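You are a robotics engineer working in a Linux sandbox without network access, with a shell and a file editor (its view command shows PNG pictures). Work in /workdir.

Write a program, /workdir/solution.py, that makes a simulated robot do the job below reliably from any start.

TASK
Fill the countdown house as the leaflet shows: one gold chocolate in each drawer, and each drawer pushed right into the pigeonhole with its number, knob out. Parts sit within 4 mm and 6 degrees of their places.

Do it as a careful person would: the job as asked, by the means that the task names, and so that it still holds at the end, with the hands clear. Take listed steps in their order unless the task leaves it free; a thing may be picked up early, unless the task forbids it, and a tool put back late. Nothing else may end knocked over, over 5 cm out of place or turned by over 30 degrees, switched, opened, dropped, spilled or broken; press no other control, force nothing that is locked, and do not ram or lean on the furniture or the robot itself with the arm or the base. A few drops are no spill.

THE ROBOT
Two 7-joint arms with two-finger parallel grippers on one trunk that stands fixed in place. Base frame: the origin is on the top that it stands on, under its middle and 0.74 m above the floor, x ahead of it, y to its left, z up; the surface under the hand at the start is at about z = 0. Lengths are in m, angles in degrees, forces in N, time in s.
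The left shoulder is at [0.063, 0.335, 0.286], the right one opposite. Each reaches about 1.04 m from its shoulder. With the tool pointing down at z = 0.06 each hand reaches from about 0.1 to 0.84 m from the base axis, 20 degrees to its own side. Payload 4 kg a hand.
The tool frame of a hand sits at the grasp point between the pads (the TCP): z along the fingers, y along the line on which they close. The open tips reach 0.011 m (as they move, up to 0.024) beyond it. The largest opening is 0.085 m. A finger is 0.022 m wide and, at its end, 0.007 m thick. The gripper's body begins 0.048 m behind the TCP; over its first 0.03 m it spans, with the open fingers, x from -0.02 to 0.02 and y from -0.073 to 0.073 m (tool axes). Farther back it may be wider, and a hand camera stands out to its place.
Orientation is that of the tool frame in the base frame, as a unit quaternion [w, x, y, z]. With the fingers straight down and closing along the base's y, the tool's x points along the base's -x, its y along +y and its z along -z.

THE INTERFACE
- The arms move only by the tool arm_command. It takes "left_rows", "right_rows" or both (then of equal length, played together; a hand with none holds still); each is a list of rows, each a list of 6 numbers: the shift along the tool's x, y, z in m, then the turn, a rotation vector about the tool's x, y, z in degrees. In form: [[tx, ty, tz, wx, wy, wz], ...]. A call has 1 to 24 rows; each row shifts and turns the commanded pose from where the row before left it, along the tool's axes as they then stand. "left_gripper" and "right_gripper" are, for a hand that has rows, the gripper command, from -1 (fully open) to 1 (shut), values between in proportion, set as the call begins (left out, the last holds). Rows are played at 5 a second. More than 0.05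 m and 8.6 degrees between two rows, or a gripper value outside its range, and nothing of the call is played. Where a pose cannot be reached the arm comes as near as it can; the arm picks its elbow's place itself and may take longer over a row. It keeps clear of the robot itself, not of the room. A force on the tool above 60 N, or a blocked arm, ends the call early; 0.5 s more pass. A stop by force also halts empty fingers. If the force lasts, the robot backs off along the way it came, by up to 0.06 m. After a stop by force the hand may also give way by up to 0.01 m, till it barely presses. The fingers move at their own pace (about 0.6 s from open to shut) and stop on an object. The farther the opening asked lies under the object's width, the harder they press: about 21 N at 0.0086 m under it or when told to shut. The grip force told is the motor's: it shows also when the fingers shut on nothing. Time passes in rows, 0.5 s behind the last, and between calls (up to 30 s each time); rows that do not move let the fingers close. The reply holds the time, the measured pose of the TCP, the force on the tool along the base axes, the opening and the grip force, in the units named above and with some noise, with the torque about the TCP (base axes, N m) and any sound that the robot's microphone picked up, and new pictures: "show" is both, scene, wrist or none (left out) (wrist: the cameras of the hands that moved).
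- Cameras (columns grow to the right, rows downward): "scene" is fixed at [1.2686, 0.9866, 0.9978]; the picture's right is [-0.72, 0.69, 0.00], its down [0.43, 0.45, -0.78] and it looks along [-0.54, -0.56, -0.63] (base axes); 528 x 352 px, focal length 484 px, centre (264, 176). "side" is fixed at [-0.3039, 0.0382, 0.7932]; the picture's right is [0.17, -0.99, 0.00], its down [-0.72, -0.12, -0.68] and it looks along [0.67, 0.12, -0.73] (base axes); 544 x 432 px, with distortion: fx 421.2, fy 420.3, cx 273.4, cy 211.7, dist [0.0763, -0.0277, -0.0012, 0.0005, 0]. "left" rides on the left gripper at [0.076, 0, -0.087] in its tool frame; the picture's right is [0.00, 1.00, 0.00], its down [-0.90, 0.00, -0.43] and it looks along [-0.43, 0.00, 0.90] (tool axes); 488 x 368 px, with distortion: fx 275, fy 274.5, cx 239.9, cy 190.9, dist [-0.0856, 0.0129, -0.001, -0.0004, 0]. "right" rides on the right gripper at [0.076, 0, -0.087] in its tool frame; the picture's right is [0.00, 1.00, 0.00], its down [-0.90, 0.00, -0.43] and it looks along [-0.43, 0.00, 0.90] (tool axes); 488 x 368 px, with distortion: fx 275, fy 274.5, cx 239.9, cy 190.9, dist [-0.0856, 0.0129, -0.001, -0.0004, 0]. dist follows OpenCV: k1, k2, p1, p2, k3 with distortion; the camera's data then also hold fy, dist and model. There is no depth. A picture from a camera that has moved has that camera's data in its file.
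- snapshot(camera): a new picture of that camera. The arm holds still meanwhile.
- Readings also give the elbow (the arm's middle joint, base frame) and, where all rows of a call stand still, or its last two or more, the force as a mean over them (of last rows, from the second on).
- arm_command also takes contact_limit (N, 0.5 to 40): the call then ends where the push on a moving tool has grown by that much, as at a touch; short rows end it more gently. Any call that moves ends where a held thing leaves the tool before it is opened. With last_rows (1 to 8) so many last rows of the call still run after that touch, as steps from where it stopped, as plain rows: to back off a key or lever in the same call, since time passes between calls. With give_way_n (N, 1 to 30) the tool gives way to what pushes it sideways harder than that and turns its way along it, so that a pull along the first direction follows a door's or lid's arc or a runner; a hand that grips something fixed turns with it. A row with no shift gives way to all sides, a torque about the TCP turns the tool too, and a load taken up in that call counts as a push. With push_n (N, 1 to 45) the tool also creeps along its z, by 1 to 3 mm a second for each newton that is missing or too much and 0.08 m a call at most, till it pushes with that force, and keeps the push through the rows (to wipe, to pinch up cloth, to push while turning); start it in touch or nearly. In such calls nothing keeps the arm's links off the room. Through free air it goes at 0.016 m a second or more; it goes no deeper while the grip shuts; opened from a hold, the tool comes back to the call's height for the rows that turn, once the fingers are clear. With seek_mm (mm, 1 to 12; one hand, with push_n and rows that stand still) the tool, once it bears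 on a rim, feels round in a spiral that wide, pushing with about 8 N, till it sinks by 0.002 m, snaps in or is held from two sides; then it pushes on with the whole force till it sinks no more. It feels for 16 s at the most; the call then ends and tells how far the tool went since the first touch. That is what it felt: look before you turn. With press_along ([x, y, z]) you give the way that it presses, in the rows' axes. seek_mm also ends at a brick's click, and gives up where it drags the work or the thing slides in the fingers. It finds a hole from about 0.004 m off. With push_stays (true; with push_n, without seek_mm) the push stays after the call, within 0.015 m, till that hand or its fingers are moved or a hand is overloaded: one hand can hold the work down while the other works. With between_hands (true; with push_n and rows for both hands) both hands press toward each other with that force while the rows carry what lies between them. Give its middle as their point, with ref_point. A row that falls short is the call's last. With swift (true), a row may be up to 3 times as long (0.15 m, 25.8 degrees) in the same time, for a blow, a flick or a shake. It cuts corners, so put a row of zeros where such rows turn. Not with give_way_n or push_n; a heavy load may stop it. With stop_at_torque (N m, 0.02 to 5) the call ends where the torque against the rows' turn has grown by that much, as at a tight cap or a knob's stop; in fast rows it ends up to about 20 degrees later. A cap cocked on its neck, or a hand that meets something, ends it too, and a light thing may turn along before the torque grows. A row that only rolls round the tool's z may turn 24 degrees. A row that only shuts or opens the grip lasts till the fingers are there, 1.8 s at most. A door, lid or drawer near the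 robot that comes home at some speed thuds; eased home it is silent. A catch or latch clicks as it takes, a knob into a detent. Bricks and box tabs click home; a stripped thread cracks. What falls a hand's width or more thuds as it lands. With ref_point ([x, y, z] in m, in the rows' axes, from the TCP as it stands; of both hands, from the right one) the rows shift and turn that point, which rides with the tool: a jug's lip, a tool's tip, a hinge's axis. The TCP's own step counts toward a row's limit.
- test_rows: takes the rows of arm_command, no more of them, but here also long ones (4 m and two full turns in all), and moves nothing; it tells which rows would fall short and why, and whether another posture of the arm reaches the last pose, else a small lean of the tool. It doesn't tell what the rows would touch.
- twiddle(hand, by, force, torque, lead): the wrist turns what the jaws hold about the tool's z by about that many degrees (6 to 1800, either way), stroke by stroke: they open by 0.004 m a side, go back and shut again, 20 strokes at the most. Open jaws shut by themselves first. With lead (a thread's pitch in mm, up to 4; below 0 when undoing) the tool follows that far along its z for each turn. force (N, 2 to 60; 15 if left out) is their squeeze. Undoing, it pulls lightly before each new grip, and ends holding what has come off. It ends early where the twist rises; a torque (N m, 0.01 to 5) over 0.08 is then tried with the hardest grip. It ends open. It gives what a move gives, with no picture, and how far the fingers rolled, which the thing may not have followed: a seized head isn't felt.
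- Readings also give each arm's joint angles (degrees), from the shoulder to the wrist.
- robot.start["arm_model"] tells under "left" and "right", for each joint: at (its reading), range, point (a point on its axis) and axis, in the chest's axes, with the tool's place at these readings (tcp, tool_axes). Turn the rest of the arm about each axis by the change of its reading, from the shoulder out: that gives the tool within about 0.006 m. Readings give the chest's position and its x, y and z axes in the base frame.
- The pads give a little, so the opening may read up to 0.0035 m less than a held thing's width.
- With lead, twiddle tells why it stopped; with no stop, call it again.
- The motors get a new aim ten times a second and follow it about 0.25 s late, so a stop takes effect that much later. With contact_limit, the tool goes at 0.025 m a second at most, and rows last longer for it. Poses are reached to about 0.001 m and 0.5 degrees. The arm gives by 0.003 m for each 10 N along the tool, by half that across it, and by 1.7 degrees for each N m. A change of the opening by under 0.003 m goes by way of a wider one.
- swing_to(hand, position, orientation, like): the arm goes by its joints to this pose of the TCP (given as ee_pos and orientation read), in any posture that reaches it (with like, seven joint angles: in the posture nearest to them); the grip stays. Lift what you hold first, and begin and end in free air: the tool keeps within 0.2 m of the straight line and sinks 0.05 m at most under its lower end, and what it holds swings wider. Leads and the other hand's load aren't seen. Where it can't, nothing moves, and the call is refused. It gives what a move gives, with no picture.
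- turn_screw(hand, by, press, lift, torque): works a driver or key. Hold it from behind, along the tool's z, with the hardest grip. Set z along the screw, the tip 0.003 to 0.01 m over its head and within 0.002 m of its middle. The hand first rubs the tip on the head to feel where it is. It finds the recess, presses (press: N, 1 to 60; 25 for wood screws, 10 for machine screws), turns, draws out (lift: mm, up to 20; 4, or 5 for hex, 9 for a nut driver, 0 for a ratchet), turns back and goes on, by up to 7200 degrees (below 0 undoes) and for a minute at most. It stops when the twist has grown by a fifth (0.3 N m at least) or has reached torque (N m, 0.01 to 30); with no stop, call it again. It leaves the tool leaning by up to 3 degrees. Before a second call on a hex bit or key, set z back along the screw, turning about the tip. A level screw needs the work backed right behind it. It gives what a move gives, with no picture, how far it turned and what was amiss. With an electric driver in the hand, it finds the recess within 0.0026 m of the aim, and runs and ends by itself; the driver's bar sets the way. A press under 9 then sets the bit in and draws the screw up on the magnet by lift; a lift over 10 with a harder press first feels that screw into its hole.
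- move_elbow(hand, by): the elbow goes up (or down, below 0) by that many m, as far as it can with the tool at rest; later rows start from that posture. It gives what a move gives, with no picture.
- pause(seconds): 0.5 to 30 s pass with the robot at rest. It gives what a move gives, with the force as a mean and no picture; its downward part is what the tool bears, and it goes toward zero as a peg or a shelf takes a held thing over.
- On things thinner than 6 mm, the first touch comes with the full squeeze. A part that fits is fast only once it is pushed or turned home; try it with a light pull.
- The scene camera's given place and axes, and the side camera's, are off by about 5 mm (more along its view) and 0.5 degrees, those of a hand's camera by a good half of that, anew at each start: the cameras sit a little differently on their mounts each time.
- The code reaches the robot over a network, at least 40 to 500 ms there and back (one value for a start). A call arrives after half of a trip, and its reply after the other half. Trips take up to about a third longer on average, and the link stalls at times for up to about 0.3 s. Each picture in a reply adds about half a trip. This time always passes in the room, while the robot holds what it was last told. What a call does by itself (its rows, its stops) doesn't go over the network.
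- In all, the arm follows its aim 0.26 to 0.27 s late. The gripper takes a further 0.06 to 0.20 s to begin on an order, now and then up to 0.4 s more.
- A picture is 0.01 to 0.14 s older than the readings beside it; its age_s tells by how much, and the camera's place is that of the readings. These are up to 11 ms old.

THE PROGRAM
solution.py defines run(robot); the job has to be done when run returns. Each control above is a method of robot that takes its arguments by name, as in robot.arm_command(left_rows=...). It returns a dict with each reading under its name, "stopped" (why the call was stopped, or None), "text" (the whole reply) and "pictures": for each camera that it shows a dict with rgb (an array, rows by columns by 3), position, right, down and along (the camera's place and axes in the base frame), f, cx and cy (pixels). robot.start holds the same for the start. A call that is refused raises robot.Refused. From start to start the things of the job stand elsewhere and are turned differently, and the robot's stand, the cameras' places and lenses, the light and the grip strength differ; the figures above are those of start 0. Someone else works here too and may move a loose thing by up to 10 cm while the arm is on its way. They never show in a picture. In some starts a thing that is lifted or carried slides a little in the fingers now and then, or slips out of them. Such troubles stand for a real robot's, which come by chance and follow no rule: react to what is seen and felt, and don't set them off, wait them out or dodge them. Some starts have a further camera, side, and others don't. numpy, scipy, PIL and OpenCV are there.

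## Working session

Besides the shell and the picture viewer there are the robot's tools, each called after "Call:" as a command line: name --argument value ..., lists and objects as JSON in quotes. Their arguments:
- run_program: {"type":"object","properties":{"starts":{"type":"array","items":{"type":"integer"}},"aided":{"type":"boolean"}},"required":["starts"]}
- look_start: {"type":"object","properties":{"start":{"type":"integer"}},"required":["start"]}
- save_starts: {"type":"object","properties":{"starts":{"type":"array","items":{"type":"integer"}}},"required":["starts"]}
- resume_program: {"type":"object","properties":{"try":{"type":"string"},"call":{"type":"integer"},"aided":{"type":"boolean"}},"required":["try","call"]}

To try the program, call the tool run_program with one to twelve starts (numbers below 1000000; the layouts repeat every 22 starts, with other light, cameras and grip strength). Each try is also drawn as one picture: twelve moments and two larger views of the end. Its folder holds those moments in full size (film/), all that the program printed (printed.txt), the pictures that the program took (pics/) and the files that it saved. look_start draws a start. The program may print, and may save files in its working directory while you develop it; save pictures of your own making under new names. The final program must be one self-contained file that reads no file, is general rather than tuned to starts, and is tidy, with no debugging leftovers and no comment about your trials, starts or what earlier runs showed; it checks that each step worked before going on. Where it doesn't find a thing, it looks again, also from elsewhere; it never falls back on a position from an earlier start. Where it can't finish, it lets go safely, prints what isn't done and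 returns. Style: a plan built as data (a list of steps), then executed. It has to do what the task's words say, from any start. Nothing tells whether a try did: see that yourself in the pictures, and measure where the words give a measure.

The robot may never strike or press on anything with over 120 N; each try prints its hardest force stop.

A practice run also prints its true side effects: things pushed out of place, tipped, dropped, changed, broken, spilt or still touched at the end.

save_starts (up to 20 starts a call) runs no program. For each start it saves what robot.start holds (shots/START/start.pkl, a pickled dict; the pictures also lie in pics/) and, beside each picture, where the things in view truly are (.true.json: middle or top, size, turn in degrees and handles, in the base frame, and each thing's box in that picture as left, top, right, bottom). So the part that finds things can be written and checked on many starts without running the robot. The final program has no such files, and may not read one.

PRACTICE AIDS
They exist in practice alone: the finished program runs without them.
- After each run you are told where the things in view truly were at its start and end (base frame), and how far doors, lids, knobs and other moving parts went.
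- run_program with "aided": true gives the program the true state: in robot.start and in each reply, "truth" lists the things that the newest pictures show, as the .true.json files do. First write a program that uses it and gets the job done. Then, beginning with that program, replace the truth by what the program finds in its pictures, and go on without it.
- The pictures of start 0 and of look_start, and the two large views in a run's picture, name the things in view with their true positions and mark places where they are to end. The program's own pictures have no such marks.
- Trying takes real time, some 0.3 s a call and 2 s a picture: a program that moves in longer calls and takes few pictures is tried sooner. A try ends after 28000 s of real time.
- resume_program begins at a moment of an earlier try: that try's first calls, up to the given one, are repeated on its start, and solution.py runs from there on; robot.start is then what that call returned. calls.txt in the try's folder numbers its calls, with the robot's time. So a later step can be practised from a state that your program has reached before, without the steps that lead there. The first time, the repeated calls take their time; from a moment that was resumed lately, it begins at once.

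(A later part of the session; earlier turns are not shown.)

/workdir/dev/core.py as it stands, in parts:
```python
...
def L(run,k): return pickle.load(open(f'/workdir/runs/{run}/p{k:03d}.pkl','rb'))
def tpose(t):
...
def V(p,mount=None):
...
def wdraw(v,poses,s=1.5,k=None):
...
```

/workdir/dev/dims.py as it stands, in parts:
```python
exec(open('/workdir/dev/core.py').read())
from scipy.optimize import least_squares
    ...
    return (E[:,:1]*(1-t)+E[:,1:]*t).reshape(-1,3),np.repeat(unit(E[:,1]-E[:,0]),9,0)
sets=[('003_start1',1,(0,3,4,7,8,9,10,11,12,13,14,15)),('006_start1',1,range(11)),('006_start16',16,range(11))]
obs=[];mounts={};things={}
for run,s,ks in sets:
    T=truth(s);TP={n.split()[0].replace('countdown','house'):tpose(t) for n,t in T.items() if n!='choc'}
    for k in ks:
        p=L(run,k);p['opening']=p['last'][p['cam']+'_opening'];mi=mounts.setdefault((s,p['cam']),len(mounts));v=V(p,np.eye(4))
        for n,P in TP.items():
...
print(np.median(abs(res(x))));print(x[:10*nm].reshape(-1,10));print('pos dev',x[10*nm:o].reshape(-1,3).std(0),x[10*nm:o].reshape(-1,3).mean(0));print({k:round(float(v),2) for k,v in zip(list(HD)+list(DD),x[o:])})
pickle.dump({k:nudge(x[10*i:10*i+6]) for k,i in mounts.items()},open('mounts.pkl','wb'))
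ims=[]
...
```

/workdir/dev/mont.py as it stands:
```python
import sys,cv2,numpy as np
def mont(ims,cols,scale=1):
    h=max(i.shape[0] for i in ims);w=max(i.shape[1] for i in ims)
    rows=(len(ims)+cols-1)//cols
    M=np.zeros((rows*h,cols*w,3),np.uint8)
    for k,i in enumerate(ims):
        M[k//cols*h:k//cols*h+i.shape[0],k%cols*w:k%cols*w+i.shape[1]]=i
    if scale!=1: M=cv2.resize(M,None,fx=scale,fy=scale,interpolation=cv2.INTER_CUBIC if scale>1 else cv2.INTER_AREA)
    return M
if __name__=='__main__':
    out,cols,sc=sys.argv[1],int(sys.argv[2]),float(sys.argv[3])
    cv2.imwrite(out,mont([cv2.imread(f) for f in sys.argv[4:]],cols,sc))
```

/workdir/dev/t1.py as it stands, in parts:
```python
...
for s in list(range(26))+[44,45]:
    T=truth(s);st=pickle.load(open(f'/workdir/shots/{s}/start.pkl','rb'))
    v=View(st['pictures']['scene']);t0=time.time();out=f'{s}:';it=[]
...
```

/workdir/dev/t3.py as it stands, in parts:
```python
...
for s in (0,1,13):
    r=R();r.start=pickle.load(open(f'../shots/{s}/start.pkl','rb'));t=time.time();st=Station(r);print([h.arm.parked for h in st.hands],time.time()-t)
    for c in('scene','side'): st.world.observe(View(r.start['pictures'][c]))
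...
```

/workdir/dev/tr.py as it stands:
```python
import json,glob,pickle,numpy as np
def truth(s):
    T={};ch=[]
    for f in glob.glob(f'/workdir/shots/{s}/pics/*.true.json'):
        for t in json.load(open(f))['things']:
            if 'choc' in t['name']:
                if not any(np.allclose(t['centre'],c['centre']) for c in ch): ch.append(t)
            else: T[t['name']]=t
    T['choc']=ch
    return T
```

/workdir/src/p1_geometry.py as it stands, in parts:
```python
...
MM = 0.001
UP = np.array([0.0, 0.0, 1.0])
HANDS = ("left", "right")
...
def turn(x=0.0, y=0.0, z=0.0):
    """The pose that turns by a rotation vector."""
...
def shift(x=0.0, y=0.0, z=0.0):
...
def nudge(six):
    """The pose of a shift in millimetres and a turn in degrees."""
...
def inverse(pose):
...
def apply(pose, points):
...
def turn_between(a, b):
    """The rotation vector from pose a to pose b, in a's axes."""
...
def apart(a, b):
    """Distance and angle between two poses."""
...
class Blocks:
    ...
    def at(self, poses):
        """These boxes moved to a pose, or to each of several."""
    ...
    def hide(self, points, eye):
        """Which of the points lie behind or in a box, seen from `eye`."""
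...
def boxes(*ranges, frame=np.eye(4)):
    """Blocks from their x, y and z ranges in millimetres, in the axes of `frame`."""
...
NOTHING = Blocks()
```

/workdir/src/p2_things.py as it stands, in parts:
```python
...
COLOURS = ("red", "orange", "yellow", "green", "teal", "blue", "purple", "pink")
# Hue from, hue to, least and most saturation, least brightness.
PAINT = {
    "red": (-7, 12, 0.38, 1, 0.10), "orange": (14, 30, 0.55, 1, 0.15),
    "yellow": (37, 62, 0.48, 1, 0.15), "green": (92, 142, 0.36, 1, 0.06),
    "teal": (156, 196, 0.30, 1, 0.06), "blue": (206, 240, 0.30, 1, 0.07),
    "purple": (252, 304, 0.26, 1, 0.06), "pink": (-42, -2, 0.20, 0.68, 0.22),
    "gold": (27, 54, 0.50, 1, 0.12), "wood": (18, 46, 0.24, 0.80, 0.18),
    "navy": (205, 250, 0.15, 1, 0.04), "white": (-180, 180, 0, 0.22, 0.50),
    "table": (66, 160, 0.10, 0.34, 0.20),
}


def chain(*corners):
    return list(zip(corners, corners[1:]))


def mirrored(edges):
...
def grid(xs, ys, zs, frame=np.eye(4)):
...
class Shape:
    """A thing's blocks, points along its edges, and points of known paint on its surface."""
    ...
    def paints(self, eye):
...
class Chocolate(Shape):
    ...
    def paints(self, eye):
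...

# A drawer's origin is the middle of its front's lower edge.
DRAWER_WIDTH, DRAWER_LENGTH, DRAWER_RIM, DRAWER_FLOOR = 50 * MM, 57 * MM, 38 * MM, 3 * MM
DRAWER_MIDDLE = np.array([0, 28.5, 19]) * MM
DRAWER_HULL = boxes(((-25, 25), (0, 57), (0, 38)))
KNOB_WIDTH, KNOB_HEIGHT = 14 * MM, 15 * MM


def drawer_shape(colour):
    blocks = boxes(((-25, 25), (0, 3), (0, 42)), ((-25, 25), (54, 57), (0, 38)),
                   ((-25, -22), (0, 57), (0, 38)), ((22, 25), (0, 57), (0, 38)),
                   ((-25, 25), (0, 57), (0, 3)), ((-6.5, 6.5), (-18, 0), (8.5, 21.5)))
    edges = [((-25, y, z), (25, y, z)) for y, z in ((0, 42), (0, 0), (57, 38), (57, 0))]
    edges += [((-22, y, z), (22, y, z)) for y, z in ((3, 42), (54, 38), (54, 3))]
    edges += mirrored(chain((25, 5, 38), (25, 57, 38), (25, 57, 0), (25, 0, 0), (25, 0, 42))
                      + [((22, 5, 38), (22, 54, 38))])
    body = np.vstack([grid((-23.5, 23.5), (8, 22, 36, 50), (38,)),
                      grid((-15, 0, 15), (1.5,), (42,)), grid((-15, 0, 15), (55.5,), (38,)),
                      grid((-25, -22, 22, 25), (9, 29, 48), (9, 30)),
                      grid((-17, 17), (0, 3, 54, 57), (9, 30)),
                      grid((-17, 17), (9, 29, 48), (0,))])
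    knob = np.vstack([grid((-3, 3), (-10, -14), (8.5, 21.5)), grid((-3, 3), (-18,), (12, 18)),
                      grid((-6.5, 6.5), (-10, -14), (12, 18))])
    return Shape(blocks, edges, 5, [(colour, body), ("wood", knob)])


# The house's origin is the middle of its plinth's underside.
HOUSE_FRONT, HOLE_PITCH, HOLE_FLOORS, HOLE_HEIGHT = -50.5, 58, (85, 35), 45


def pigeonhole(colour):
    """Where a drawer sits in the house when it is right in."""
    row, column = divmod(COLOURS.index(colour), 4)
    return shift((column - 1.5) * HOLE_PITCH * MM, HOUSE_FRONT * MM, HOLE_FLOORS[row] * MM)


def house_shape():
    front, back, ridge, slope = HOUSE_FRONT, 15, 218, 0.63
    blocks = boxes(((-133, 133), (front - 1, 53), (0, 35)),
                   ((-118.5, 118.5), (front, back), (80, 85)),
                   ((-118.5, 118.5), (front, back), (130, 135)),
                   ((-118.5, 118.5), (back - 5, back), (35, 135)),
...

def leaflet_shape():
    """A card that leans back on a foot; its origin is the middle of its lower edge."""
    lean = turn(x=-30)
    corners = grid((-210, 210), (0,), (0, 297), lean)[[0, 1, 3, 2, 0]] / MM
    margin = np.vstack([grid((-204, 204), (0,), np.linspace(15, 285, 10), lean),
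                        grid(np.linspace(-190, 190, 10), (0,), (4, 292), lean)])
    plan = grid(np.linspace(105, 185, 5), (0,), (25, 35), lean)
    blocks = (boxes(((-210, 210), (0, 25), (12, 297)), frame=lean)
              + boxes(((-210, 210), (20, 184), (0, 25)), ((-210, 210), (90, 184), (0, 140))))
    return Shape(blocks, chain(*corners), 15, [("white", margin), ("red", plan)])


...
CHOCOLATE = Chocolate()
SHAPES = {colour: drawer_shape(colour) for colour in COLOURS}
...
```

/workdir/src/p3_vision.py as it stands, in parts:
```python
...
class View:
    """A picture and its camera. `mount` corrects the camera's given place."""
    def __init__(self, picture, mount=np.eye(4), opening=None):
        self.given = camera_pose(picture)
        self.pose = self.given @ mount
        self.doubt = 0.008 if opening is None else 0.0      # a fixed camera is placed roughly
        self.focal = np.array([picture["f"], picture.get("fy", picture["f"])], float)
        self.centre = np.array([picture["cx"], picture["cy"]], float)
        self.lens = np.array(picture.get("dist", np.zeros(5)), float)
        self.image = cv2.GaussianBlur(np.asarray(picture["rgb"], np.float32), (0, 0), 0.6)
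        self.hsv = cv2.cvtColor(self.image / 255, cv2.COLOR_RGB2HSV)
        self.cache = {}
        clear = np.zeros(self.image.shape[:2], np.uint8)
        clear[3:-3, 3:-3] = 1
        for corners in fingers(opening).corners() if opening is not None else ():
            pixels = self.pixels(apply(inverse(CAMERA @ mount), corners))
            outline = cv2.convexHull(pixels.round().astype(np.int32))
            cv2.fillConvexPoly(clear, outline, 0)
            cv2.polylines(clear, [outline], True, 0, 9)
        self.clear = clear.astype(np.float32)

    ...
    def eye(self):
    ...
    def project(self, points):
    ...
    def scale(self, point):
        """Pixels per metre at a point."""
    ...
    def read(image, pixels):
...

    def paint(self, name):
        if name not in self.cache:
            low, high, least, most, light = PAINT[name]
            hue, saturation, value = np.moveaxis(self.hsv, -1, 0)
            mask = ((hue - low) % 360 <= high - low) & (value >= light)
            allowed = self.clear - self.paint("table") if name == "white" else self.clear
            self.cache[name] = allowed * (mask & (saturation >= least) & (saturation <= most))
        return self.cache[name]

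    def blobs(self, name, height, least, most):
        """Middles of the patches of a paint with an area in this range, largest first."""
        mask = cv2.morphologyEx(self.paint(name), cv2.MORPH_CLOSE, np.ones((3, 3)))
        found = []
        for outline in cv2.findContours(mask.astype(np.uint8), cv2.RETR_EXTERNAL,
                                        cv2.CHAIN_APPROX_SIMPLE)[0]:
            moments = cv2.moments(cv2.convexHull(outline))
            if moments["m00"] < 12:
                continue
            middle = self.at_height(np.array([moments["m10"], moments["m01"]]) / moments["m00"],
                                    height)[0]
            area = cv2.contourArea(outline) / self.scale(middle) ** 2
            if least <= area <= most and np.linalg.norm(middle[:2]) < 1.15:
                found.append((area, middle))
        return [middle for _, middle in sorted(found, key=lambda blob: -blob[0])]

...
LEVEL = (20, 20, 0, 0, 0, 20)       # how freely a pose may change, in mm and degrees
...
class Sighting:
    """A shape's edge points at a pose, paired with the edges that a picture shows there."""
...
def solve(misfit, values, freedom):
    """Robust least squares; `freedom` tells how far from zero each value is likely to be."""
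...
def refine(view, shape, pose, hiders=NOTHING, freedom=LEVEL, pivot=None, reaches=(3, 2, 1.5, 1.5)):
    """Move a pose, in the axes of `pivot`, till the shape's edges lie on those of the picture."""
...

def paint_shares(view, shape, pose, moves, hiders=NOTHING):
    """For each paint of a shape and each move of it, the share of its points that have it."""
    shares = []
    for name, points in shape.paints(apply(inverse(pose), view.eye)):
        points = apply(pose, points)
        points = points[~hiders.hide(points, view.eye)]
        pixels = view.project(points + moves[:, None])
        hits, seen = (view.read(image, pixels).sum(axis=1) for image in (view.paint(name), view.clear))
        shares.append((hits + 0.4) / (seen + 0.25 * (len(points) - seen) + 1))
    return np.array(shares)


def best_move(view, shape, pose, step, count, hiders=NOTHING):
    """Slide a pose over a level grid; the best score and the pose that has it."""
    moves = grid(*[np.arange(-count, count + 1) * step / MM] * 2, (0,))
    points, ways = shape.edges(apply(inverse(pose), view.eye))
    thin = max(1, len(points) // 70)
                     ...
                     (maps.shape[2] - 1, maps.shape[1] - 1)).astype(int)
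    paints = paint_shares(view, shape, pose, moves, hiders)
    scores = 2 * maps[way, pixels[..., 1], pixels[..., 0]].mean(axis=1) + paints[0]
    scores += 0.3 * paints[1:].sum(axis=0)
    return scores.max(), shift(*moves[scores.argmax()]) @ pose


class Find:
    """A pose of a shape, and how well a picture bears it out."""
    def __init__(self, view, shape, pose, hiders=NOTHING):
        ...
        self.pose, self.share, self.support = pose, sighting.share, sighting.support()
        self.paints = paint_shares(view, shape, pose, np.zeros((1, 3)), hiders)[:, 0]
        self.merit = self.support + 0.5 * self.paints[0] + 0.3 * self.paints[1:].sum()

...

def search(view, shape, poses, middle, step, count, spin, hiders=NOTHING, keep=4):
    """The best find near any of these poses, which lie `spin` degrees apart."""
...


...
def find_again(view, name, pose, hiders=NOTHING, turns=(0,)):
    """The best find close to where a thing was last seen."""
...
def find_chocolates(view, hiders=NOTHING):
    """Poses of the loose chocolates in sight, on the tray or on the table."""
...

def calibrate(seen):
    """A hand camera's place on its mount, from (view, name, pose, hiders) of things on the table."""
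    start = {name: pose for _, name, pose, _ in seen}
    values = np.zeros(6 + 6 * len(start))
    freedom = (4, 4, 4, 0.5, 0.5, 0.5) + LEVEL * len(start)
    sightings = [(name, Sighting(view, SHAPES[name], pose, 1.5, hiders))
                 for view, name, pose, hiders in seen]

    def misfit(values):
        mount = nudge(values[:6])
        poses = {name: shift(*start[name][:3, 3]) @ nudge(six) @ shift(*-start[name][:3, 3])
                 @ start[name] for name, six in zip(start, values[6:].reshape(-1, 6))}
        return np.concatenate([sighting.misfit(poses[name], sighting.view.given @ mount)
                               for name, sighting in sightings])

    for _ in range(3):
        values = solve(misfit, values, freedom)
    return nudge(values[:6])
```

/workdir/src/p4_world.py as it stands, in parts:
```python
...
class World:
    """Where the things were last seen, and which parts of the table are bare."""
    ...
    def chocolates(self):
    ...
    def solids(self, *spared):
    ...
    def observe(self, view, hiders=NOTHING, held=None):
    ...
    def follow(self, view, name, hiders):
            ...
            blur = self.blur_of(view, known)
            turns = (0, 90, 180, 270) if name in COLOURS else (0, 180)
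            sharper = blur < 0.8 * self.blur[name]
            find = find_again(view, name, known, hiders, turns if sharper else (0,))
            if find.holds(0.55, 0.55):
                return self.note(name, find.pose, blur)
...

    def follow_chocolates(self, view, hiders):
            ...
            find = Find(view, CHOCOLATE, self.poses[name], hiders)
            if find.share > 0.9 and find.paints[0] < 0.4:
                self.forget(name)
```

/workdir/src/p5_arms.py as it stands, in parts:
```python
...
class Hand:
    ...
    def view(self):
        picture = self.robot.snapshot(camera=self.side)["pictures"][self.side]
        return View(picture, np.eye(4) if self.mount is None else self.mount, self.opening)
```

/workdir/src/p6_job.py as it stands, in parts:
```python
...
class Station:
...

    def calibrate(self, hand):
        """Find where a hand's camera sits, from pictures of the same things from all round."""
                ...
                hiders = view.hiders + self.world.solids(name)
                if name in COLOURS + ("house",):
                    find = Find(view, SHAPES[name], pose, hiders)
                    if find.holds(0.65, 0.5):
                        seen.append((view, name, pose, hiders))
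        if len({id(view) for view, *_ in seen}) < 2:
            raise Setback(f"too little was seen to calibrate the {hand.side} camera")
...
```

```bash
cd /workdir && python3 - <<'E'
s=open('/workdir/src/p2_things.py').read()
def rep(a,b):
    global s
    assert s.count(a)==1,(a,s.count(a))
    s=s.replace(a,b)
rep(s[s.index("# A drawer's origin"):s.index("def leaflet_shape")],'''# A drawer's origin is the middle of its front's lower edge.
DRAWER_WIDTH, DRAWER_LENGTH, DRAWER_RIM, DRAWER_FLOOR = 50 * MM, 57 * MM, 37 * MM, 3 * MM
DRAWER_MIDDLE = np.array([0, 28.5, 19]) * MM
DRAWER_HULL = boxes(((-25, 25), (0, 57), (0, 38)))
KNOB_WIDTH, KNOB_HEIGHT = 14 * MM, 15 * MM


def drawer_shape(colour):
    out, inner, top, rim = 24.8, 22.2, 40.3, 36.4
    blocks = boxes(((-out, out), (0, 2.8), (0, top)), ((-out, out), (54.1, 56.9), (0, rim)),
                   ((-out, -inner), (0, 56.9), (0, rim)), ((inner, out), (0, 56.9), (0, rim)),
                   ((-out, out), (0, 56.9), (0, 3.2)), ((-6.5, 6.5), (-18, 0), (8.5, 21.5)))
    edges = [((-out, y, z), (out, y, z)) for y, z in ((0, top), (0, 0), (56.9, rim), (56.9, 0))]
    edges += [((-inner, y, z), (inner, y, z)) for y, z in ((2.8, top), (54.1, rim), (54.1, 3.2))]
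    edges += mirrored(chain((out, 5, rim), (out, 56.9, rim), (out, 56.9, 0), (out, 0, 0),
                            (out, 0, top)) + [((inner, 5, rim), (inner, 54.1, rim))])
    body = np.vstack([grid((-23.5, 23.5), (8, 22, 36, 50), (rim,)),
                      grid((-15, 0, 15), (1.5,), (top,)), grid((-15, 0, 15), (55.5,), (rim,)),
                      grid((-out, -inner, inner, out), (9, 29, 48), (9, 28)),
                      grid((-17, 17), (0, 2.8, 54.1, 56.9), (9, 28)),
                      grid((-17, 17), (9, 29, 48), (0,))])
    knob = np.vstack([grid((-3, 3), (-10, -14), (8.5, 21.5)), grid((-3, 3), (-18,), (12, 18)),
                      grid((-6.5, 6.5), (-10, -14), (12, 18))])
    return Shape(blocks, edges, 5, [(colour, body), ("wood", knob)])


# The house's origin is the middle of its plinth's underside.
HOUSE_FRONT, HOLE_PITCH, HOLE_FLOORS, HOLE_HEIGHT = -50.5, 58, (85, 35), 45


def pigeonhole(colour):
    """Where a drawer sits in the house when it is right in."""
    row, column = divmod(COLOURS.index(colour), 4)
    return shift((column - 1.5) * HOLE_PITCH * MM, HOUSE_FRONT * MM, HOLE_FLOORS[row] * MM)


def house_shape():
    front, back, ridge, slope, eaves = HOUSE_FRONT, 12.4, 216.7, 0.63, 131.2
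    blocks = boxes(((-132.7, 132.7), (front - 0.5, 53.4), (0, 34.8)),
                   ((-118.5, 118.5), (front - 0.7, back), (80, 84.7)),
                   ((-118.5, 118.5), (front, back), (129.3, 135)),
                   ((-118.5, 118.5), (back - 5, back), (35, 135)),
                   ((-80, 80), (front, back), (135, 160)), ((-40, 40), (front, back), (160, 186)))
    edges, roof = [], []
    for wall in np.arange(-2, 3) * HOLE_PITCH:
        blocks += boxes(((wall - 2.8, wall + 2.8), (front, back), (35, 130)))
        edges += [((wall + side, front, z + 2), (wall + side, front, z + HOLE_HEIGHT))
                  for side in (-2.85, 2.85) for z in HOLE_FLOORS]
    for middle in (np.arange(4) - 1.5) * HOLE_PITCH:
        edges += [((middle - 27, front - y, z), (middle + 27, front - y, z))
                  for y, z in ((0.8, 80), (0.8, 84.7), (0, 129.3), (0, 135))]
    for side in (-1, 1):
        frame = shift(z=ridge * MM) @ turn(y=side * np.degrees(np.arctan(slope)))
        blocks += boxes(((0, side * 155), (front - 3.3, back + 2), (-5, 0)), frame=frame)
        roof.append(grid(side * np.linspace(10, 145, 7), (front + 4, -19, back - 4), (0,), frame))
    low = ridge - eaves * slope
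    edges += mirrored(chain((0, front - 3.3, ridge), (eaves, front - 3.3, low),
                            (eaves, back + 2, low), (0, back + 2, ridge))
                      + [((0, front - 3.3, ridge - 6), (128, front - 3.3, ridge - 6 - 128 * slope))]
                      + chain((0, front - 0.5, 0), (132.7, front - 0.5, 0), (132.7, front - 0.5, 34.8),
                              (132.7, 53.4, 34.8), (0, 53.4, 34.8)))
    wood = np.vstack([grid(np.linspace(-120, 120, 7), (front - 0.5, 53.4), (10, 25)),
                      grid(np.linspace(-120, 120, 7), (30, 45), (35,)),
                      grid((-133, 133), (-35, 0, 35), (10, 25)),
                      grid((-119, 119), (-35, 0), (55, 100))])
    gable = np.vstack([grid((-75, 75), (front,), (141, 150)), grid((-45, 45), (front,), (160,)),
                       grid((-20, 20), (front,), (183,))])
    return Shape(blocks, edges, 9, [("red", np.vstack(roof)), ("wood", wood), ("navy", gable)])


''')
open('/workdir/src/p2_things.py','w').write(s)
E
cd dev && python3 dims.py "[1e-4,1e-4,1e-4,1e-4]" >/dev/null; cat > t4.py <<'E'
exec(open('/workdir/dev/core.py').read())
M=pickle.load(open('mounts.pkl','rb'));R={}
for run,s,ks in [('003_start1',1,(0,3,4,7,8,9,10,11,12,13,14,15)),('006_start1',1,range(11)),('006_start16',16,range(11))]:
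    T=truth(s);TP={n.split()[0].replace('countdown','house'):tpose(t) for n,t in T.items() if n!='choc'}
    for k in ks:
        p=L(run,k);p['opening']=p['last'][p['cam']+'_opening'];v=V(p,M[s,p['cam']])
        for n,P in TP.items():
            hid=sum((SHAPES[m].blocks.at(Q) for m,Q in TP.items() if m!=n),NOTHING)
            f=Find(v,SHAPES[n],refine(v,SHAPES[n],P,hid),hid)
            if f.share>0.7:
                g=find_again(v,n,P,hid,(0,90,180,270) if n!='house' else (0,180))
                hs=[np.median(v.read(v.hsv,v.project(apply(f.pose,q))),0) if len(q) else 0*UP for _,q in SHAPES[n].paints(apply(inverse(P),v.eye))]
                print(n,run,k,'sc %.0f sup %.2f'%(v.scale(P[:3,3]),f.support),f.paints,'err %.1f %.1f'%(apart(f.pose,P)[0]*1e3,apart(f.pose,P)[1]),'again %.1f %.1f'%(apart(g.pose,P)[0]*1e3,apart(g.pose,P)[1]),*hs[:2])
E
python3 t4.py | sort -s -k1,1 | awk '{c[$1]++; if (c[$1]<=9) print}'
```

```text
blue 003_start1 11 sc 968 sup 0.99 [0.98 0.72] err 0.3 0.4 again 0.3 0.4 [220.2    0.65   0.47] [37.95  0.41  0.61]
blue 006_start1 0 sc 666 sup 0.89 [0.92 0.82] err 1.2 1.4 again 1.2 1.4 [220.53   0.51   0.35] [39.2   0.42  0.53]
blue 006_start1 1 sc 616 sup 0.92 [0.86 0.4 ] err 1.3 0.9 again 0.8 3.1 [220.19   0.5    0.33] [41.99  0.39  0.64]
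blue 006_start1 2 sc 729 sup 0.92 [0.89 0.71] err 2.1 0.7 again 2.1 0.7 [219.7    0.5    0.42] [36.81  0.34  0.7 ]
blue 006_start1 4 sc 667 sup 0.93 [0.95 0.6 ] err 2.5 1.6 again 2.5 1.6 [219.14   0.5    0.6 ] [41.2   0.33  0.71]
blue 006_start1 5 sc 532 sup 0.85 [0.92 0.6 ] err 2.0 1.5 again 4.4 4.5 [220.15   0.6    0.4 ] [41.72  0.34  0.62]
blue 006_start1 6 sc 720 sup 0.86 [0.92 0.49] err 0.9 0.9 again 0.9 0.9 [219.84   0.52   0.41] [42.03  0.32  0.69]
blue 006_start1 8 sc 601 sup 0.85 [0.92 0.72] err 2.6 0.6 again 2.6 0.6 [220.29   0.48   0.44] [41.6   0.37  0.67]
blue 006_start1 10 sc 640 sup 0.94 [0.92 0.95] err 0.5 0.7 again 0.5 0.7 [220.34   0.65   0.43] [38.4   0.4   0.71]
green 006_start1 8 sc 685 sup 0.89 [0.7 0.6] err 3.0 0.0 again 3.0 0.0 [121.01   0.38   0.47] [42.74  0.39  0.74]
green 006_start16 10 sc 653 sup 0.80 [0.51 0.4 ] err 0.9 0.2 again 0.9 0.2 [117.59   0.37   0.54] [0. 0. 0.]
house 003_start1 0 sc 630 sup 0.92 [0.99 0.96 0.93] err 0.6 0.3 again 0.6 0.3 [3.12 0.77 0.83] [39.24  0.47  0.52]
house 003_start1 3 sc 818 sup 0.98 [0.97 0.92 0.93] err 0.8 0.3 again 0.8 0.3 [3.71 0.63 0.81] [37.95  0.52  0.47]
house 003_start1 4 sc 908 sup 0.78 [0.4  0.89 0.93] err 1.7 0.3 again 1.7 0.3 [0. 0. 0.] [38.28  0.51  0.55]
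house 003_start1 8 sc 1053 sup 0.91 [0.42 0.92 0.73] err 0.7 0.1 again 2.4 179.5 [12.33  0.4   0.7 ] [37.77  0.5   0.49]
house 003_start1 9 sc 913 sup 0.93 [0.93 0.92 0.93] err 1.8 0.5 again 1.7 0.5 [3.5  0.64 0.86] [38.29  0.51  0.54]
house 003_start1 10 sc 913 sup 1.00 [0.9  0.92 0.93] err 0.2 0.3 again 0.2 0.3 [3.47 0.61 0.88] [38.22  0.5   0.49]
house 006_start1 0 sc 725 sup 0.88 [0.89 0.83 0.04] err 0.8 0.4 again 0.8 0.4 [3.29 0.79 0.71] [39.21  0.44  0.47]
house 006_start1 1 sc 697 sup 0.89 [0.92 0.69 0.08] err 1.0 0.5 again 1.1 0.5 [3.31 0.79 0.69] [42.51  0.38  0.54]
house 006_start1 2 sc 668 sup 0.78 [0.99 0.76 0.4 ] err 1.7 0.4 again 1.7 0.4 [3.32 0.78 0.77] [43.72  0.34  0.67]
orange 006_start1 8 sc 628 sup 0.93 [0.72 0.93] err 2.3 0.5 again 2.3 0.5 [27.16  0.66  0.54] [38.86  0.38  0.76]
orange 006_start1 10 sc 651 sup 0.94 [0.77 0.8 ] err 0.9 0.3 again 0.9 0.3 [28.24  0.65  0.68] [39.86  0.36  0.69]
orange 006_start16 0 sc 562 sup 0.94 [0.69 0.4 ] err 0.9 0.5 again 0.9 0.5 [26.42  0.75  0.75] [0. 0. 0.]
orange 006_start16 4 sc 647 sup 0.82 [0.61 0.8 ] err 0.7 0.0 again 0.7 0.0 [29.36  0.62  0.61] [37.39  0.36  0.83]
orange 006_start16 5 sc 609 sup 0.92 [0.43 0.15] err 1.2 0.0 again 58.0 180.0 [27.89  0.58  0.71] [38.52  0.35  0.92]
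orange 006_start16 6 sc 736 sup 0.93 [0.61 0.77] err 1.4 0.2 again 1.4 0.2 [29.17  0.61  0.62] [39.57  0.35  0.86]
orange 006_start16 10 sc 592 sup 0.91 [0.51 0.85] err 1.1 0.1 again 1.1 0.1 [29.75  0.57  0.7 ] [39.97  0.36  0.82]
pink 006_start1 8 sc 653 sup 0.94 [0.8  0.82] err 1.7 0.4 again 1.7 0.4 [342.08   0.27   0.64] [40.47  0.37  0.73]
pink 006_start16 10 sc 678 sup 0.96 [0.76 0.82] err 1.1 0.1 again 1.1 0.3 [340.52   0.4    0.63] [36.62  0.34  0.73]
purple 006_start1 0 sc 624 sup 0.95 [0.73 0.27] err 2.6 0.1 again 2.6 0.1 [268.01   0.47   0.24] [24.85  0.12  0.62]
purple 006_start1 4 sc 625 sup 0.83 [0.86 0.11] err 2.5 0.1 again 2.5 0.1 [266.37   0.45   0.34] [34.96  0.13  0.67]
purple 006_start1 8 sc 651 sup 0.91 [0.84 0.82] err 2.4 0.3 again 2.4 0.4 [267.5    0.38   0.44] [40.07  0.38  0.75]
purple 006_start1 10 sc 683 sup 0.78 [0.92 0.8 ] err 0.9 0.5 again 1.0 0.6 [267.05   0.42   0.42] [39.89  0.36  0.74]
purple 006_start16 10 sc 642 sup 0.85 [0.8 0.8] err 0.7 0.3 again 0.7 0.3 [268.52   0.35   0.43] [34.72  0.33  0.8 ]
red 006_start1 5 sc 501 sup 0.83 [0.79 0.71] err 0.4 0.4 again 0.4 0.4 [6.4  0.58 0.51] [41.51  0.3   0.7 ]
red 006_start1 8 sc 610 sup 0.95 [0.9 0.8] err 1.9 0.9 again 1.9 0.7 [4.74 0.53 0.56] [39.81  0.39  0.67]
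red 006_start16 10 sc 651 sup 0.97 [0.9  0.93] err 1.1 0.1 again 1.1 0.1 [3.41 0.46 0.52] [37.36  0.37  0.74]
teal 003_start1 11 sc 989 sup 0.96 [0.98 0.95] err 0.4 0.4 again 0.4 0.4 [180.91   0.61   0.39] [41.83  0.4   0.68]
teal 003_start1 12 sc 1390 sup 0.99 [0.98 0.57] err 0.5 0.2 again 0.5 0.2 [181.81   0.6    0.45] [42.66  0.29  0.77]
teal 003_start1 13 sc 1519 sup 0.98 [0.98 0.8 ] err 0.7 0.3 again 0.7 0.3 [181.01   0.64   0.42] [40.52  0.41  0.65]
teal 003_start1 14 sc 1762 sup 1.00 [0.92 0.95] err 0.2 0.4 again 0.2 0.4 [181.51   0.67   0.42] [41.55  0.42  0.78]
teal 003_start1 15 sc 1770 sup 0.99 [0.91 0.95] err 0.0 0.4 again 0.0 0.4 [181.63   0.68   0.4 ] [41.01  0.44  0.71]
teal 006_start1 0 sc 664 sup 0.98 [0.98 0.82] err 1.2 1.1 again 1.2 1.0 [177.14   0.43   0.39] [40.92  0.37  0.63]
teal 006_start1 1 sc 640 sup 0.93 [0.92 0.71] err 1.1 1.1 again 1.1 1.0 [177.33   0.45   0.38] [43.08  0.33  0.71]
teal 006_start1 2 sc 730 sup 0.91 [0.92 0.6 ] err 2.4 0.6 again 2.4 0.6 [178.26   0.47   0.4 ] [43.28  0.32  0.83]
teal 006_start1 4 sc 666 sup 0.99 [0.98 0.6 ] err 1.3 0.3 again 1.3 0.4 [180.38   0.52   0.54] [43.32  0.33  0.79]
yellow 003_start1 11 sc 1057 sup 1.00 [0.8  0.85] err 0.6 0.4 again 0.6 0.4 [49.55  0.7   0.65] [42.26  0.38  0.61]
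yellow 003_start1 12 sc 1387 sup 1.00 [0.58 0.91] err 0.7 0.4 again 0.7 0.4 [46.46  0.86  0.6 ] [40.86  0.38  0.84]
yellow 003_start1 13 sc 1773 sup 0.95 [0.98 0.95] err 0.8 0.4 again 0.8 0.4 [50.37  0.73  0.7 ] [39.9   0.42  0.6 ]
yellow 003_start1 14 sc 1800 sup 0.97 [0.95 0.95] err 0.4 0.3 again 0.4 0.3 [55.42  0.57  0.78] [39.46  0.43  0.6 ]
yellow 003_start1 15 sc 1808 sup 1.00 [0.95 0.88] err 0.4 0.3 again 0.4 0.3 [56.09  0.57  0.73] [38.66  0.42  0.59]
yellow 006_start1 0 sc 653 sup 0.97 [0.75 0.71] err 1.4 0.3 again 1.4 0.2 [50.5   0.61  0.46] [40.8  0.4  0.6]
yellow 006_start1 1 sc 667 sup 0.99 [0.81 0.93] err 1.6 0.0 again 1.6 0.0 [53.22  0.52  0.58] [43.54  0.37  0.77]
yellow 006_start1 2 sc 744 sup 0.99 [0.77 0.28] err 2.7 0.1 again 2.7 0.1 [52.67  0.6   0.57] [42.05  0.4   0.84]
yellow 006_start1 3 sc 721 sup 0.98 [0.63 0.82] err 2.7 0.1 again 2.6 0.1 [52.56  0.59  0.59] [41.29  0.41  0.82]
```

```bash
cd /workdir/dev && cat > t5.py <<'E'
exec(open('/workdir/dev/core.py').read())
R={}
for s in list(range(26))+[44,45]:
    T=truth(s);st=pickle.load(open(f'/workdir/shots/{s}/start.pkl','rb'))
    TP={n.split()[0].replace('countdown','house'):tpose(t) for n,t in T.items() if n!='choc'}
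    for c,p in st['pictures'].items():
        v=View(p,opening=0.085 if c in HANDS else None)
        m=v.paint('table')>0;g=np.median(v.image[m],0);im=v.image*(np.array([.885,1,.83])*g[1]/g);h2=cv2.cvtColor((im/255).astype(np.float32),cv2.COLOR_RGB2HSV)
        def add(n,px):
            for k,h in enumerate((v.hsv,h2)):
                a=v.read(h,px).copy();a[:,0]=(a[:,0]+60)%360-60;R.setdefault(n,[[],[]])[k].append(np.r_[np.median(a,0),np.percentile(a[:,1],20),np.median(a[:,2])/g[1]*255])
        for n in COLOURS:
            P=TP[n];hid=sum((SHAPES[m].blocks.at(Q) for m,Q in TP.items() if m!=n),NOTHING)
            if Sighting(v,SHAPES[n],P,1.5,hid).share<.8: continue
            f=find_again(v,n,P,hid)
            if f.support>.8 and f.paints[0]>.3 and apart(f.pose,P)[1]<5:
                pp=SHAPES[n].paints(apply(inverse(P),v.eye));add(n,v.project(apply(f.pose,pp[0][1])))
                if len(pp[1][1])>5 and v.scale(P[:3,3])>500: add('knob',v.project(apply(f.pose,pp[1][1])))
        for P in find_chocolates(v)[:2]: add('gold',v.project(apply(P,CHOCOLATE.painted[0][1])))
for n,r in R.items():
    print('%-7s'%n,len(r[0]),*[' | '+' '.join(f%tuple(np.percentile(np.array(a)[:,i],(0,50,100))) for i,f in enumerate(('H %4.0f %4.0f %4.0f','S %.2f %.2f %.2f','V %.2f %.2f %.2f','S20 %.2f %.2f %.2f','Vrel %.2f %.2f %.2f')) if i!=2) for a in r])
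E
python3 t5.py
```

```text
red     78  | H    3    6   10 S 0.50 0.68 0.81 S20 0.38 0.57 0.70 Vrel 0.57 0.79 0.98  | H    4    6    8 S 0.51 0.68 0.82 S20 0.37 0.56 0.66 Vrel 0.59 0.79 0.98
orange  92  | H   23   26   33 S 0.58 0.70 0.84 S20 0.43 0.59 0.73 Vrel 0.72 0.97 1.18  | H   23   26   36 S 0.55 0.70 0.84 S20 0.42 0.58 0.72 Vrel 0.74 0.97 1.17
yellow  97  | H   44   49   57 S 0.45 0.67 0.82 S20 0.37 0.55 0.69 Vrel 0.79 1.01 1.35  | H   45   49   55 S 0.44 0.66 0.80 S20 0.35 0.53 0.67 Vrel 0.78 1.00 1.35
green   78  | H  101  115  124 S 0.38 0.48 0.60 S20 0.29 0.39 0.48 Vrel 0.47 0.62 0.80  | H  114  117  119 S 0.36 0.46 0.57 S20 0.26 0.37 0.46 Vrel 0.47 0.62 0.80
teal    94  | H  160  173  185 S 0.38 0.54 0.64 S20 0.30 0.42 0.55 Vrel 0.49 0.62 0.87  | H  171  175  180 S 0.37 0.54 0.64 S20 0.30 0.42 0.54 Vrel 0.49 0.62 0.87
blue    93  | H  217  220  225 S 0.40 0.56 0.74 S20 0.24 0.42 0.61 Vrel 0.46 0.65 0.85  | H  216  221  224 S 0.41 0.57 0.75 S20 0.29 0.44 0.59 Vrel 0.45 0.66 0.86
purple  86  | H  258  274  288 S 0.29 0.41 0.54 S20 0.10 0.27 0.39 Vrel 0.45 0.58 0.76  | H  267  271  275 S 0.31 0.42 0.54 S20 0.12 0.29 0.42 Vrel 0.46 0.60 0.77
pink    69  | H  -25  -12   -1 S 0.22 0.35 0.44 S20 0.16 0.27 0.39 Vrel 0.79 1.00 1.20  | H  -18  -14  -11 S 0.25 0.35 0.45 S20 0.16 0.27 0.38 Vrel 0.82 1.01 1.21
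knob    139  | H   27   40   78 S 0.17 0.39 0.53 S20 0.08 0.34 0.50 Vrel 0.82 1.03 1.38  | H   29   40   67 S 0.20 0.38 0.53 S20 0.06 0.33 0.44 Vrel 0.83 1.03 1.35
gold    126  | H   29   37   47 S 0.56 0.72 0.84 S20 0.40 0.64 0.80 Vrel 0.50 0.93 1.21  | H   28   37   48 S 0.55 0.71 0.83 S20 0.38 0.63 0.81 Vrel 0.55 0.92 1.19
```

```bash
cd /workdir && cat > dev/ed.py <<'E'
class Ed:
    def __init__(s,f): s.f='/workdir/src/'+f;s.s=open(s.f).read()
    def rep(s,a,b):
        assert s.s.count(a)==1,(a,s.s.count(a))
        s.s=s.s.replace(a,b);open(s.f,'w').write(s.s)
    def span(s,a,b,new):
        i=s.s.index(a);j=len(s.s) if b is None else s.s.index(b,i)
        s.s=s.s[:i]+new+s.s[j:];open(s.f,'w').write(s.s)
E
cd dev && python3 - <<'E'
from ed import Ed
e=Ed('p2_things.py')
e.span('PAINT = {','def chain','''PAINT = {
    "red": (-6, 15, 0.36, 1, 0.10), "orange": (17, 38, 0.45, 1, 0.15),
    "yellow": (40, 66, 0.38, 1, 0.15), "green": (102, 138, 0.29, 1, 0.06),
    "teal": (155, 198, 0.27, 1, 0.06), "blue": (205, 240, 0.25, 1, 0.07),
    "purple": (250, 300, 0.20, 1, 0.06), "pink": (-36, -3, 0.15, 0.62, 0.22),
    "gold": (24, 54, 0.45, 1, 0.12), "wood": (24, 54, 0.22, 0.66, 0.18),
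    "navy": (180, 250, 0.10, 1, 0.04), "white": (-180, 180, 0, 0.22, 0.50),
    "table": (66, 160, 0.10, 0.29, 0.20),
}
TABLE_TINT = np.array([0.885, 1, 0.83], np.float32)     # the colours are balanced on the table


''')
e=Ed('p3_vision.py')
e.span('        self.hsv = cv2','        clear = np.zeros','''        self.hsv = cv2.cvtColor(self.image / 255, cv2.COLOR_RGB2HSV)
        table = self.image[self.matching("table")]
        if len(table) > 5000:
            tint = np.median(table, axis=0)
            self.hsv = cv2.cvtColor(self.image * (TABLE_TINT * tint[1] / tint / 255), cv2.COLOR_RGB2HSV)
        self.cache = {}
''')
e.span('    def paint(self, name):','    def blobs','''    def matching(self, name):
        low, high, least, most, light = PAINT[name]
        hue, saturation, value = np.moveaxis(self.hsv, -1, 0)
        return (((hue - low) % 360 <= high - low) & (value >= light)
                & (saturation >= least) & (saturation <= most))

    def paint(self, name):
        if name not in self.cache:
            allowed = self.clear - self.paint("table") if name == "white" else self.clear
            self.cache[name] = allowed * self.matching(name)
        return self.cache[name]

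''')
e.span('def paint_shares(','def best_move(','''def paint_counts(view, shape, pose, moves, hiders=NOTHING):
    """For each paint of a shape and each move of it, how many points have it and how many show."""
    counts = []
    for name, points in shape.paints(apply(inverse(pose), view.eye)):
        points = apply(pose, points)
        pixels = view.project(points[~hiders.hide(points, view.eye)] + moves[:, None])
        counts.append([view.read(image, pixels).sum(axis=1) for image in (view.paint(name), view.clear)])
    return np.swapaxes(counts, 0, 1)


def paint_merit(hits, seen):
    shares = (hits + 1) / (seen + 2.5)
    return 0.7 * shares[0] + 0.3 * shares[1:].sum(axis=0)


''')
e.span('    paints = paint_shares(view, shape, pose, moves','    return scores.max()','''    scores = (2 * maps[way, pixels[..., 1], pixels[..., 0]].mean(axis=1)
              + 1.4 * paint_merit(*paint_counts(view, shape, pose, moves, hiders)))
''')
e.span('        self.paints = paint_shares','def search(','''        hits, seen = paint_counts(view, shape, pose, np.zeros((1, 3)), hiders)[..., 0]
        self.paint = hits.sum() / max(seen.sum(), 4)
        self.merit = self.support + paint_merit(hits, seen)

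    def holds(self, support=0.65, share=0.6):
        return self.support >= support and self.share >= share and self.paint >= 0.55


''')
e.span('def calibrate(',None,'''def calibrate(seen):
    """A hand camera's place on its mount, from (view, name, pose, hiders) of things on the table."""
    start = {name: pose for _, name, pose, _ in seen}
    values = np.zeros(6 + 6 * len(start))
    freedom = (4, 4, 4, 0.5, 0.5, 0.5) + LEVEL * len(start)

    def placed(values):
        return {name: start[name] @ nudge(six) for name, six in zip(start, values[6:].reshape(-1, 6))}

    def misfit(values):
        mount, poses = nudge(values[:6]), placed(values)
        return np.concatenate([sighting.misfit(poses[name], sighting.view.given @ mount)
                               for name, sighting in sightings])

    for _ in range(4):
        sightings = [(name, Sighting(view, SHAPES[name], pose, 1.5, hiders))
                     for view, name, pose, hiders in seen]
        for _ in range(2):
            values = solve(misfit, values, freedom)
        for view, *_ in seen:
            view.pose = view.given @ nudge(values[:6])
        seen = [(view, name, placed(values)[name], hiders) for view, name, _, hiders in seen]
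    return nudge(values[:6])


''')
e=Ed('p4_world.py')
e.rep('''            turns = (0, 90, 180, 270) if name in COLOURS else (0, 180)
            sharper = blur < 0.8 * self.blur[name]
            find = find_again(view, name, known, hiders, turns if sharper else (0,))
''','''            turns = (0,)
            if blur < 0.8 * self.blur[name] and self.blur[name] > (1 if name in COLOURS else 4) * MM:
                turns = (0, 90, 180, 270) if name in COLOURS else (0, 180)
            find = find_again(view, name, known, hiders, turns)
''')
e.rep('find.paints[0] < 0.4','find.paint < 0.4')
e=Ed('p6_job.py')
e.rep('''                if name in COLOURS + ("house",):
                    find = Find(view, SHAPES[name], pose, hiders)
                    if find.holds(0.65, 0.5):
                        seen.append((view, name, pose, hiders))
''','''                if name in COLOURS + ("house",) and Find(view, SHAPES[name], pose, hiders).share > 0.5:
                    find = find_again(view, name, pose, hiders)
                    if find.holds(0.65, 0.5):
                        seen.append((view, name, find.pose, hiders))
''')
E
cat > t6.py <<'E'
exec(open('/workdir/dev/core.py').read())
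M=pickle.load(open('mounts.pkl','rb'))
six=lambda b:np.r_[b[:3,3]*1000,turn_between(np.eye(4),b)]
ims=[]
for run,s in(('006_start1',1),('006_start16',16)):
    T=truth(s);TP={n.split()[0].replace('countdown','house'):tpose(t) for n,t in T.items() if n!='choc'}
    w=World();st=pickle.load(open(f'../shots/{s}/start.pkl','rb'))
    for c in('scene','side'): w.observe(View(st['pictures'][c]))
    mm={}
    for ks in((0,1,2,3),(4,5,6,7)):
        seen=[]
        for k in ks:
            p=L(run,k);v=V(p,np.eye(4));w.observe(v)
            for name,pose in w.poses.items():
                h=w.solids(name)
                if name in COLOURS+('house',) and Find(v,SHAPES[name],pose,h).share>.5:
                    f=find_again(v,name,pose,h)
                    if f.holds(.65,.5): seen.append((v,name,f.pose,h))
        t=time.time();mm[p['cam']]=calibrate(seen);print(p['cam'],len(seen),six(mm[p['cam']]),six(M[s,p['cam']]),time.time()-t)
    for k in range(11):
        p=L(run,k);v=V(p,mm[p['cam']]);w.observe(v)
        print(k,' '.join(n[:2]+(' -' if n not in w.poses else ' %.1f/%.1f'%(apart(w.poses[n],P)[0]*1e3,apart(w.poses[n],P)[1])) for n,P in TP.items()),'|',len(w.chocolates()),np.array([min(np.hypot(*(P[:2,3]-c['centre'][:2])) for P in find_chocolates(v)+[np.eye(4)]) for c in T['choc']]).clip(0,.099).__mul__(1000).round(1))
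        if k in(4,9): ims.append(wdraw(v,w.poses,1.8,k))
cv2.imwrite('a.png',mont(ims,2))
E
python3 t6.py
```

```text
right 15 [ 2.92  1.43  2.7  -0.05 -0.02 -0.08] [ 2.32  1.    2.15 -0.05  0.01  0.11] 0.27396464347839355
left 17 [ 1.03 -1.84  0.95 -0.32 -0.21  0.33] [-0.84  0.5   1.72  0.07  0.22 -0.26] 0.354569673538208
0 ho 1.3/0.2 re 2.8/0.8 or 2.8/0.3 ye 1.6/0.4 gr 8.4/8.1 te 1.5/1.2 bl 1.5/1.6 pu 2.3/0.4 pi 4.1/1.0 | 8 [53.3  0.8  1.6  1.4  1.4  1.2  1.1]
1 ho 1.4/0.3 re 2.8/0.8 or 2.8/0.3 ye 1.7/0.3 gr 8.4/8.1 te 1.5/1.3 bl 1.4/1.6 pu 2.3/0.4 pi 4.1/1.0 | 8 [99. 99. 99. 99. 99. 99. 99.]
2 ho 1.5/0.2 re 2.8/0.8 or 2.8/0.3 ye 2.0/0.3 gr 8.4/8.1 te 2.0/0.7 bl 1.7/0.9 pu 2.3/0.4 pi 4.1/1.0 | 8 [1.7 1.8 2.6 1.9 2.1 1.8 1.5]
3 ho 1.8/0.2 re 2.8/0.8 or 2.8/0.3 ye 2.3/0.3 gr 8.4/8.1 te 2.0/0.7 bl 1.7/0.9 pu 2.3/0.4 pi 4.1/1.0 | 8 [54.3 54.5 53.8 76.7  2.4  2.1  2. ]
4 ho 3.1/1.0 re 2.8/0.8 or 4.4/0.6 ye 0.8/0.1 gr 8.4/8.1 te 2.3/0.4 bl 3.4/0.8 pu 4.9/0.7 pi 4.1/1.0 | 8 [2.3 2.7 4.2 4.5 2.6 3.1 3.8]
5 ho 1.7/1.0 re 6.5/2.1 or 4.4/0.6 ye 1.5/0.6 gr 8.4/8.1 te 3.1/0.5 bl 3.3/1.5 pu 4.9/0.7 pi 4.1/1.0 | 8 [99. 99. 99. 99. 99. 99. 99.]
6 ho 1.0/0.9 re 6.5/2.1 or 4.4/0.6 ye 1.6/0.0 gr 8.4/8.1 te 2.1/0.8 bl 3.3/0.2 pu 4.9/0.7 pi 4.1/1.0 | 8 [2.6 2.9 4.2 4.4 2.7 3.  3.4]
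7 ho 1.2/0.8 re 6.5/2.1 or 4.4/0.6 ye 1.7/0.1 gr 8.4/8.1 te 2.1/0.8 bl 3.3/0.2 pu 4.9/0.7 pi 4.1/1.0 | 8 [ 3.5 52.7  5.9 50.8  3.6  4.   4.5]
8 ho 1.2/0.8 re 1.4/0.6 or 1.2/0.3 ye 1.7/0.1 gr 2.3/0.2 te 1.9/0.4 bl 1.8/0.8 pu 1.6/0.5 pi 1.4/0.5 | 8 [99. 99. 99. 99. 99. 99. 99.]
9 ho 1.2/0.8 re 1.4/0.6 or 1.2/0.3 ye 1.7/0.1 gr 2.3/0.2 te 1.9/0.4 bl 1.8/0.8 pu 1.6/0.5 pi 1.4/0.5 | 8 [1.3 1.2 2.2 2.4 0.6 1.  1.4]
10 ho 1.2/0.8 re 1.4/0.6 or 2.7/0.3 ye 3.3/0.3 gr 2.3/0.2 te 3.7/0.4 bl 4.7/0.4 pu 3.1/1.3 pi 1.4/0.5 | 8 [ 4.6  5.1 50.9 99.  59.7 60.2 77.9]
right 7 [ 1.1  -1.52  4.86 -0.46  0.09  0.11] [ 1.03 -1.53  4.11 -0.46  0.11  0.04] 0.0971226692199707
left 18 [ 2.39 -2.94 -1.86 -0.11 -0.17  0.01] [ 2.33 -4.19 -2.17 -0.35 -0.15 -0.08] 0.3559398651123047
0 ho 0.1/0.4 re 3.3/0.2 or 1.0/0.5 ye 3.1/0.6 gr 9.8/0.6 te 3.5/0.4 bl 3.7/0.1 pu 8.2/2.1 pi 8.5/0.0 | 8 [1.6 2.  1.7 2.6 1.5 1.7 1.8]
1 ho 1.4/0.4 re 3.3/0.2 or 1.0/0.5 ye 3.1/0.6 gr 9.8/0.6 te 1.1/0.3 bl 3.7/0.1 pu 8.2/2.1 pi 8.5/0.0 | 8 [ 0.7 53.5 99.  99.   2.3 52.1 99. ]
2 ho 0.8/0.3 re 3.3/0.2 or 1.0/0.5 ye 3.1/0.6 gr 9.8/0.6 te 0.7/0.1 bl 3.7/0.1 pu 8.2/2.1 pi 8.5/0.0 | 8 [ 1.3 52.9 56.8 56.5  1.7  1.4  1.3]
3 ho 0.8/0.3 re 3.3/0.2 or 1.0/0.5 ye 3.1/0.6 gr 9.8/0.6 te 0.7/0.1 bl 3.7/0.1 pu 8.2/2.1 pi 8.5/0.0 | 8 [ 1.3 53.  56.2 76.3  1.7  1.7  1.8]
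4 ho 1.1/0.3 re 3.3/0.2 or 1.5/0.0 ye 1.0/0.6 gr 9.8/0.6 te 1.4/0.2 bl 1.2/0.2 pu 8.2/2.1 pi 8.5/0.0 | 8 [ 1.4  1.6  2.1 54.6  1.9  2.   2. ]
5 ho 1.2/0.2 re 3.3/0.2 or 1.4/0.0 ye 1.1/0.3 gr 9.8/0.6 te 1.5/0.2 bl 1.6/0.3 pu 8.2/2.1 pi 8.5/0.0 | 8 [99. 99. 99. 99. 99. 99. 99.]
6 ho 1.4/0.3 re 1.0/0.2 or 1.4/0.0 ye 1.2/0.1 gr 9.8/0.6 te 1.2/0.3 bl 1.2/0.1 pu 8.2/2.1 pi 8.5/0.0 | 8 [ 1.4  2.   2.5 55.4  1.9  1.8  2.1]
7 ho 1.2/0.2 re 1.0/0.2 or 1.4/0.0 ye 1.0/0.4 gr 9.8/0.6 te 1.2/0.3 bl 1.2/0.1 pu 8.2/2.1 pi 8.5/0.0 | 8 [ 1.1  1.2  1.9 54.6  1.4  1.5 54.9]
8 ho 1.2/0.2 re 1.0/0.2 or 1.4/0.0 ye 1.0/0.4 gr 9.8/0.6 te 1.2/0.3 bl 1.2/0.1 pu 8.2/2.1 pi 8.5/0.0 | 8 [99. 99. 99. 99. 99. 99. 99.]
9 ho 2.5/0.5 re 1.0/0.2 or 1.4/0.0 ye 1.5/1.0 gr 9.8/0.6 te 2.7/0.3 bl 1.2/0.1 pu 8.2/2.1 pi 8.5/0.0 | 8 [ 2.   2.   2.8 55.5  2.3  2.4  2.5]
10 ho 2.5/0.5 re 1.7/0.2 or 1.7/0.2 ye 1.5/0.2 gr 1.8/0.3 te 2.0/0.2 bl 1.2/0.4 pu 1.3/0.2 pi 1.9/0.3 | 8 [99. 99. 99. 99. 99. 99. 99.]
```

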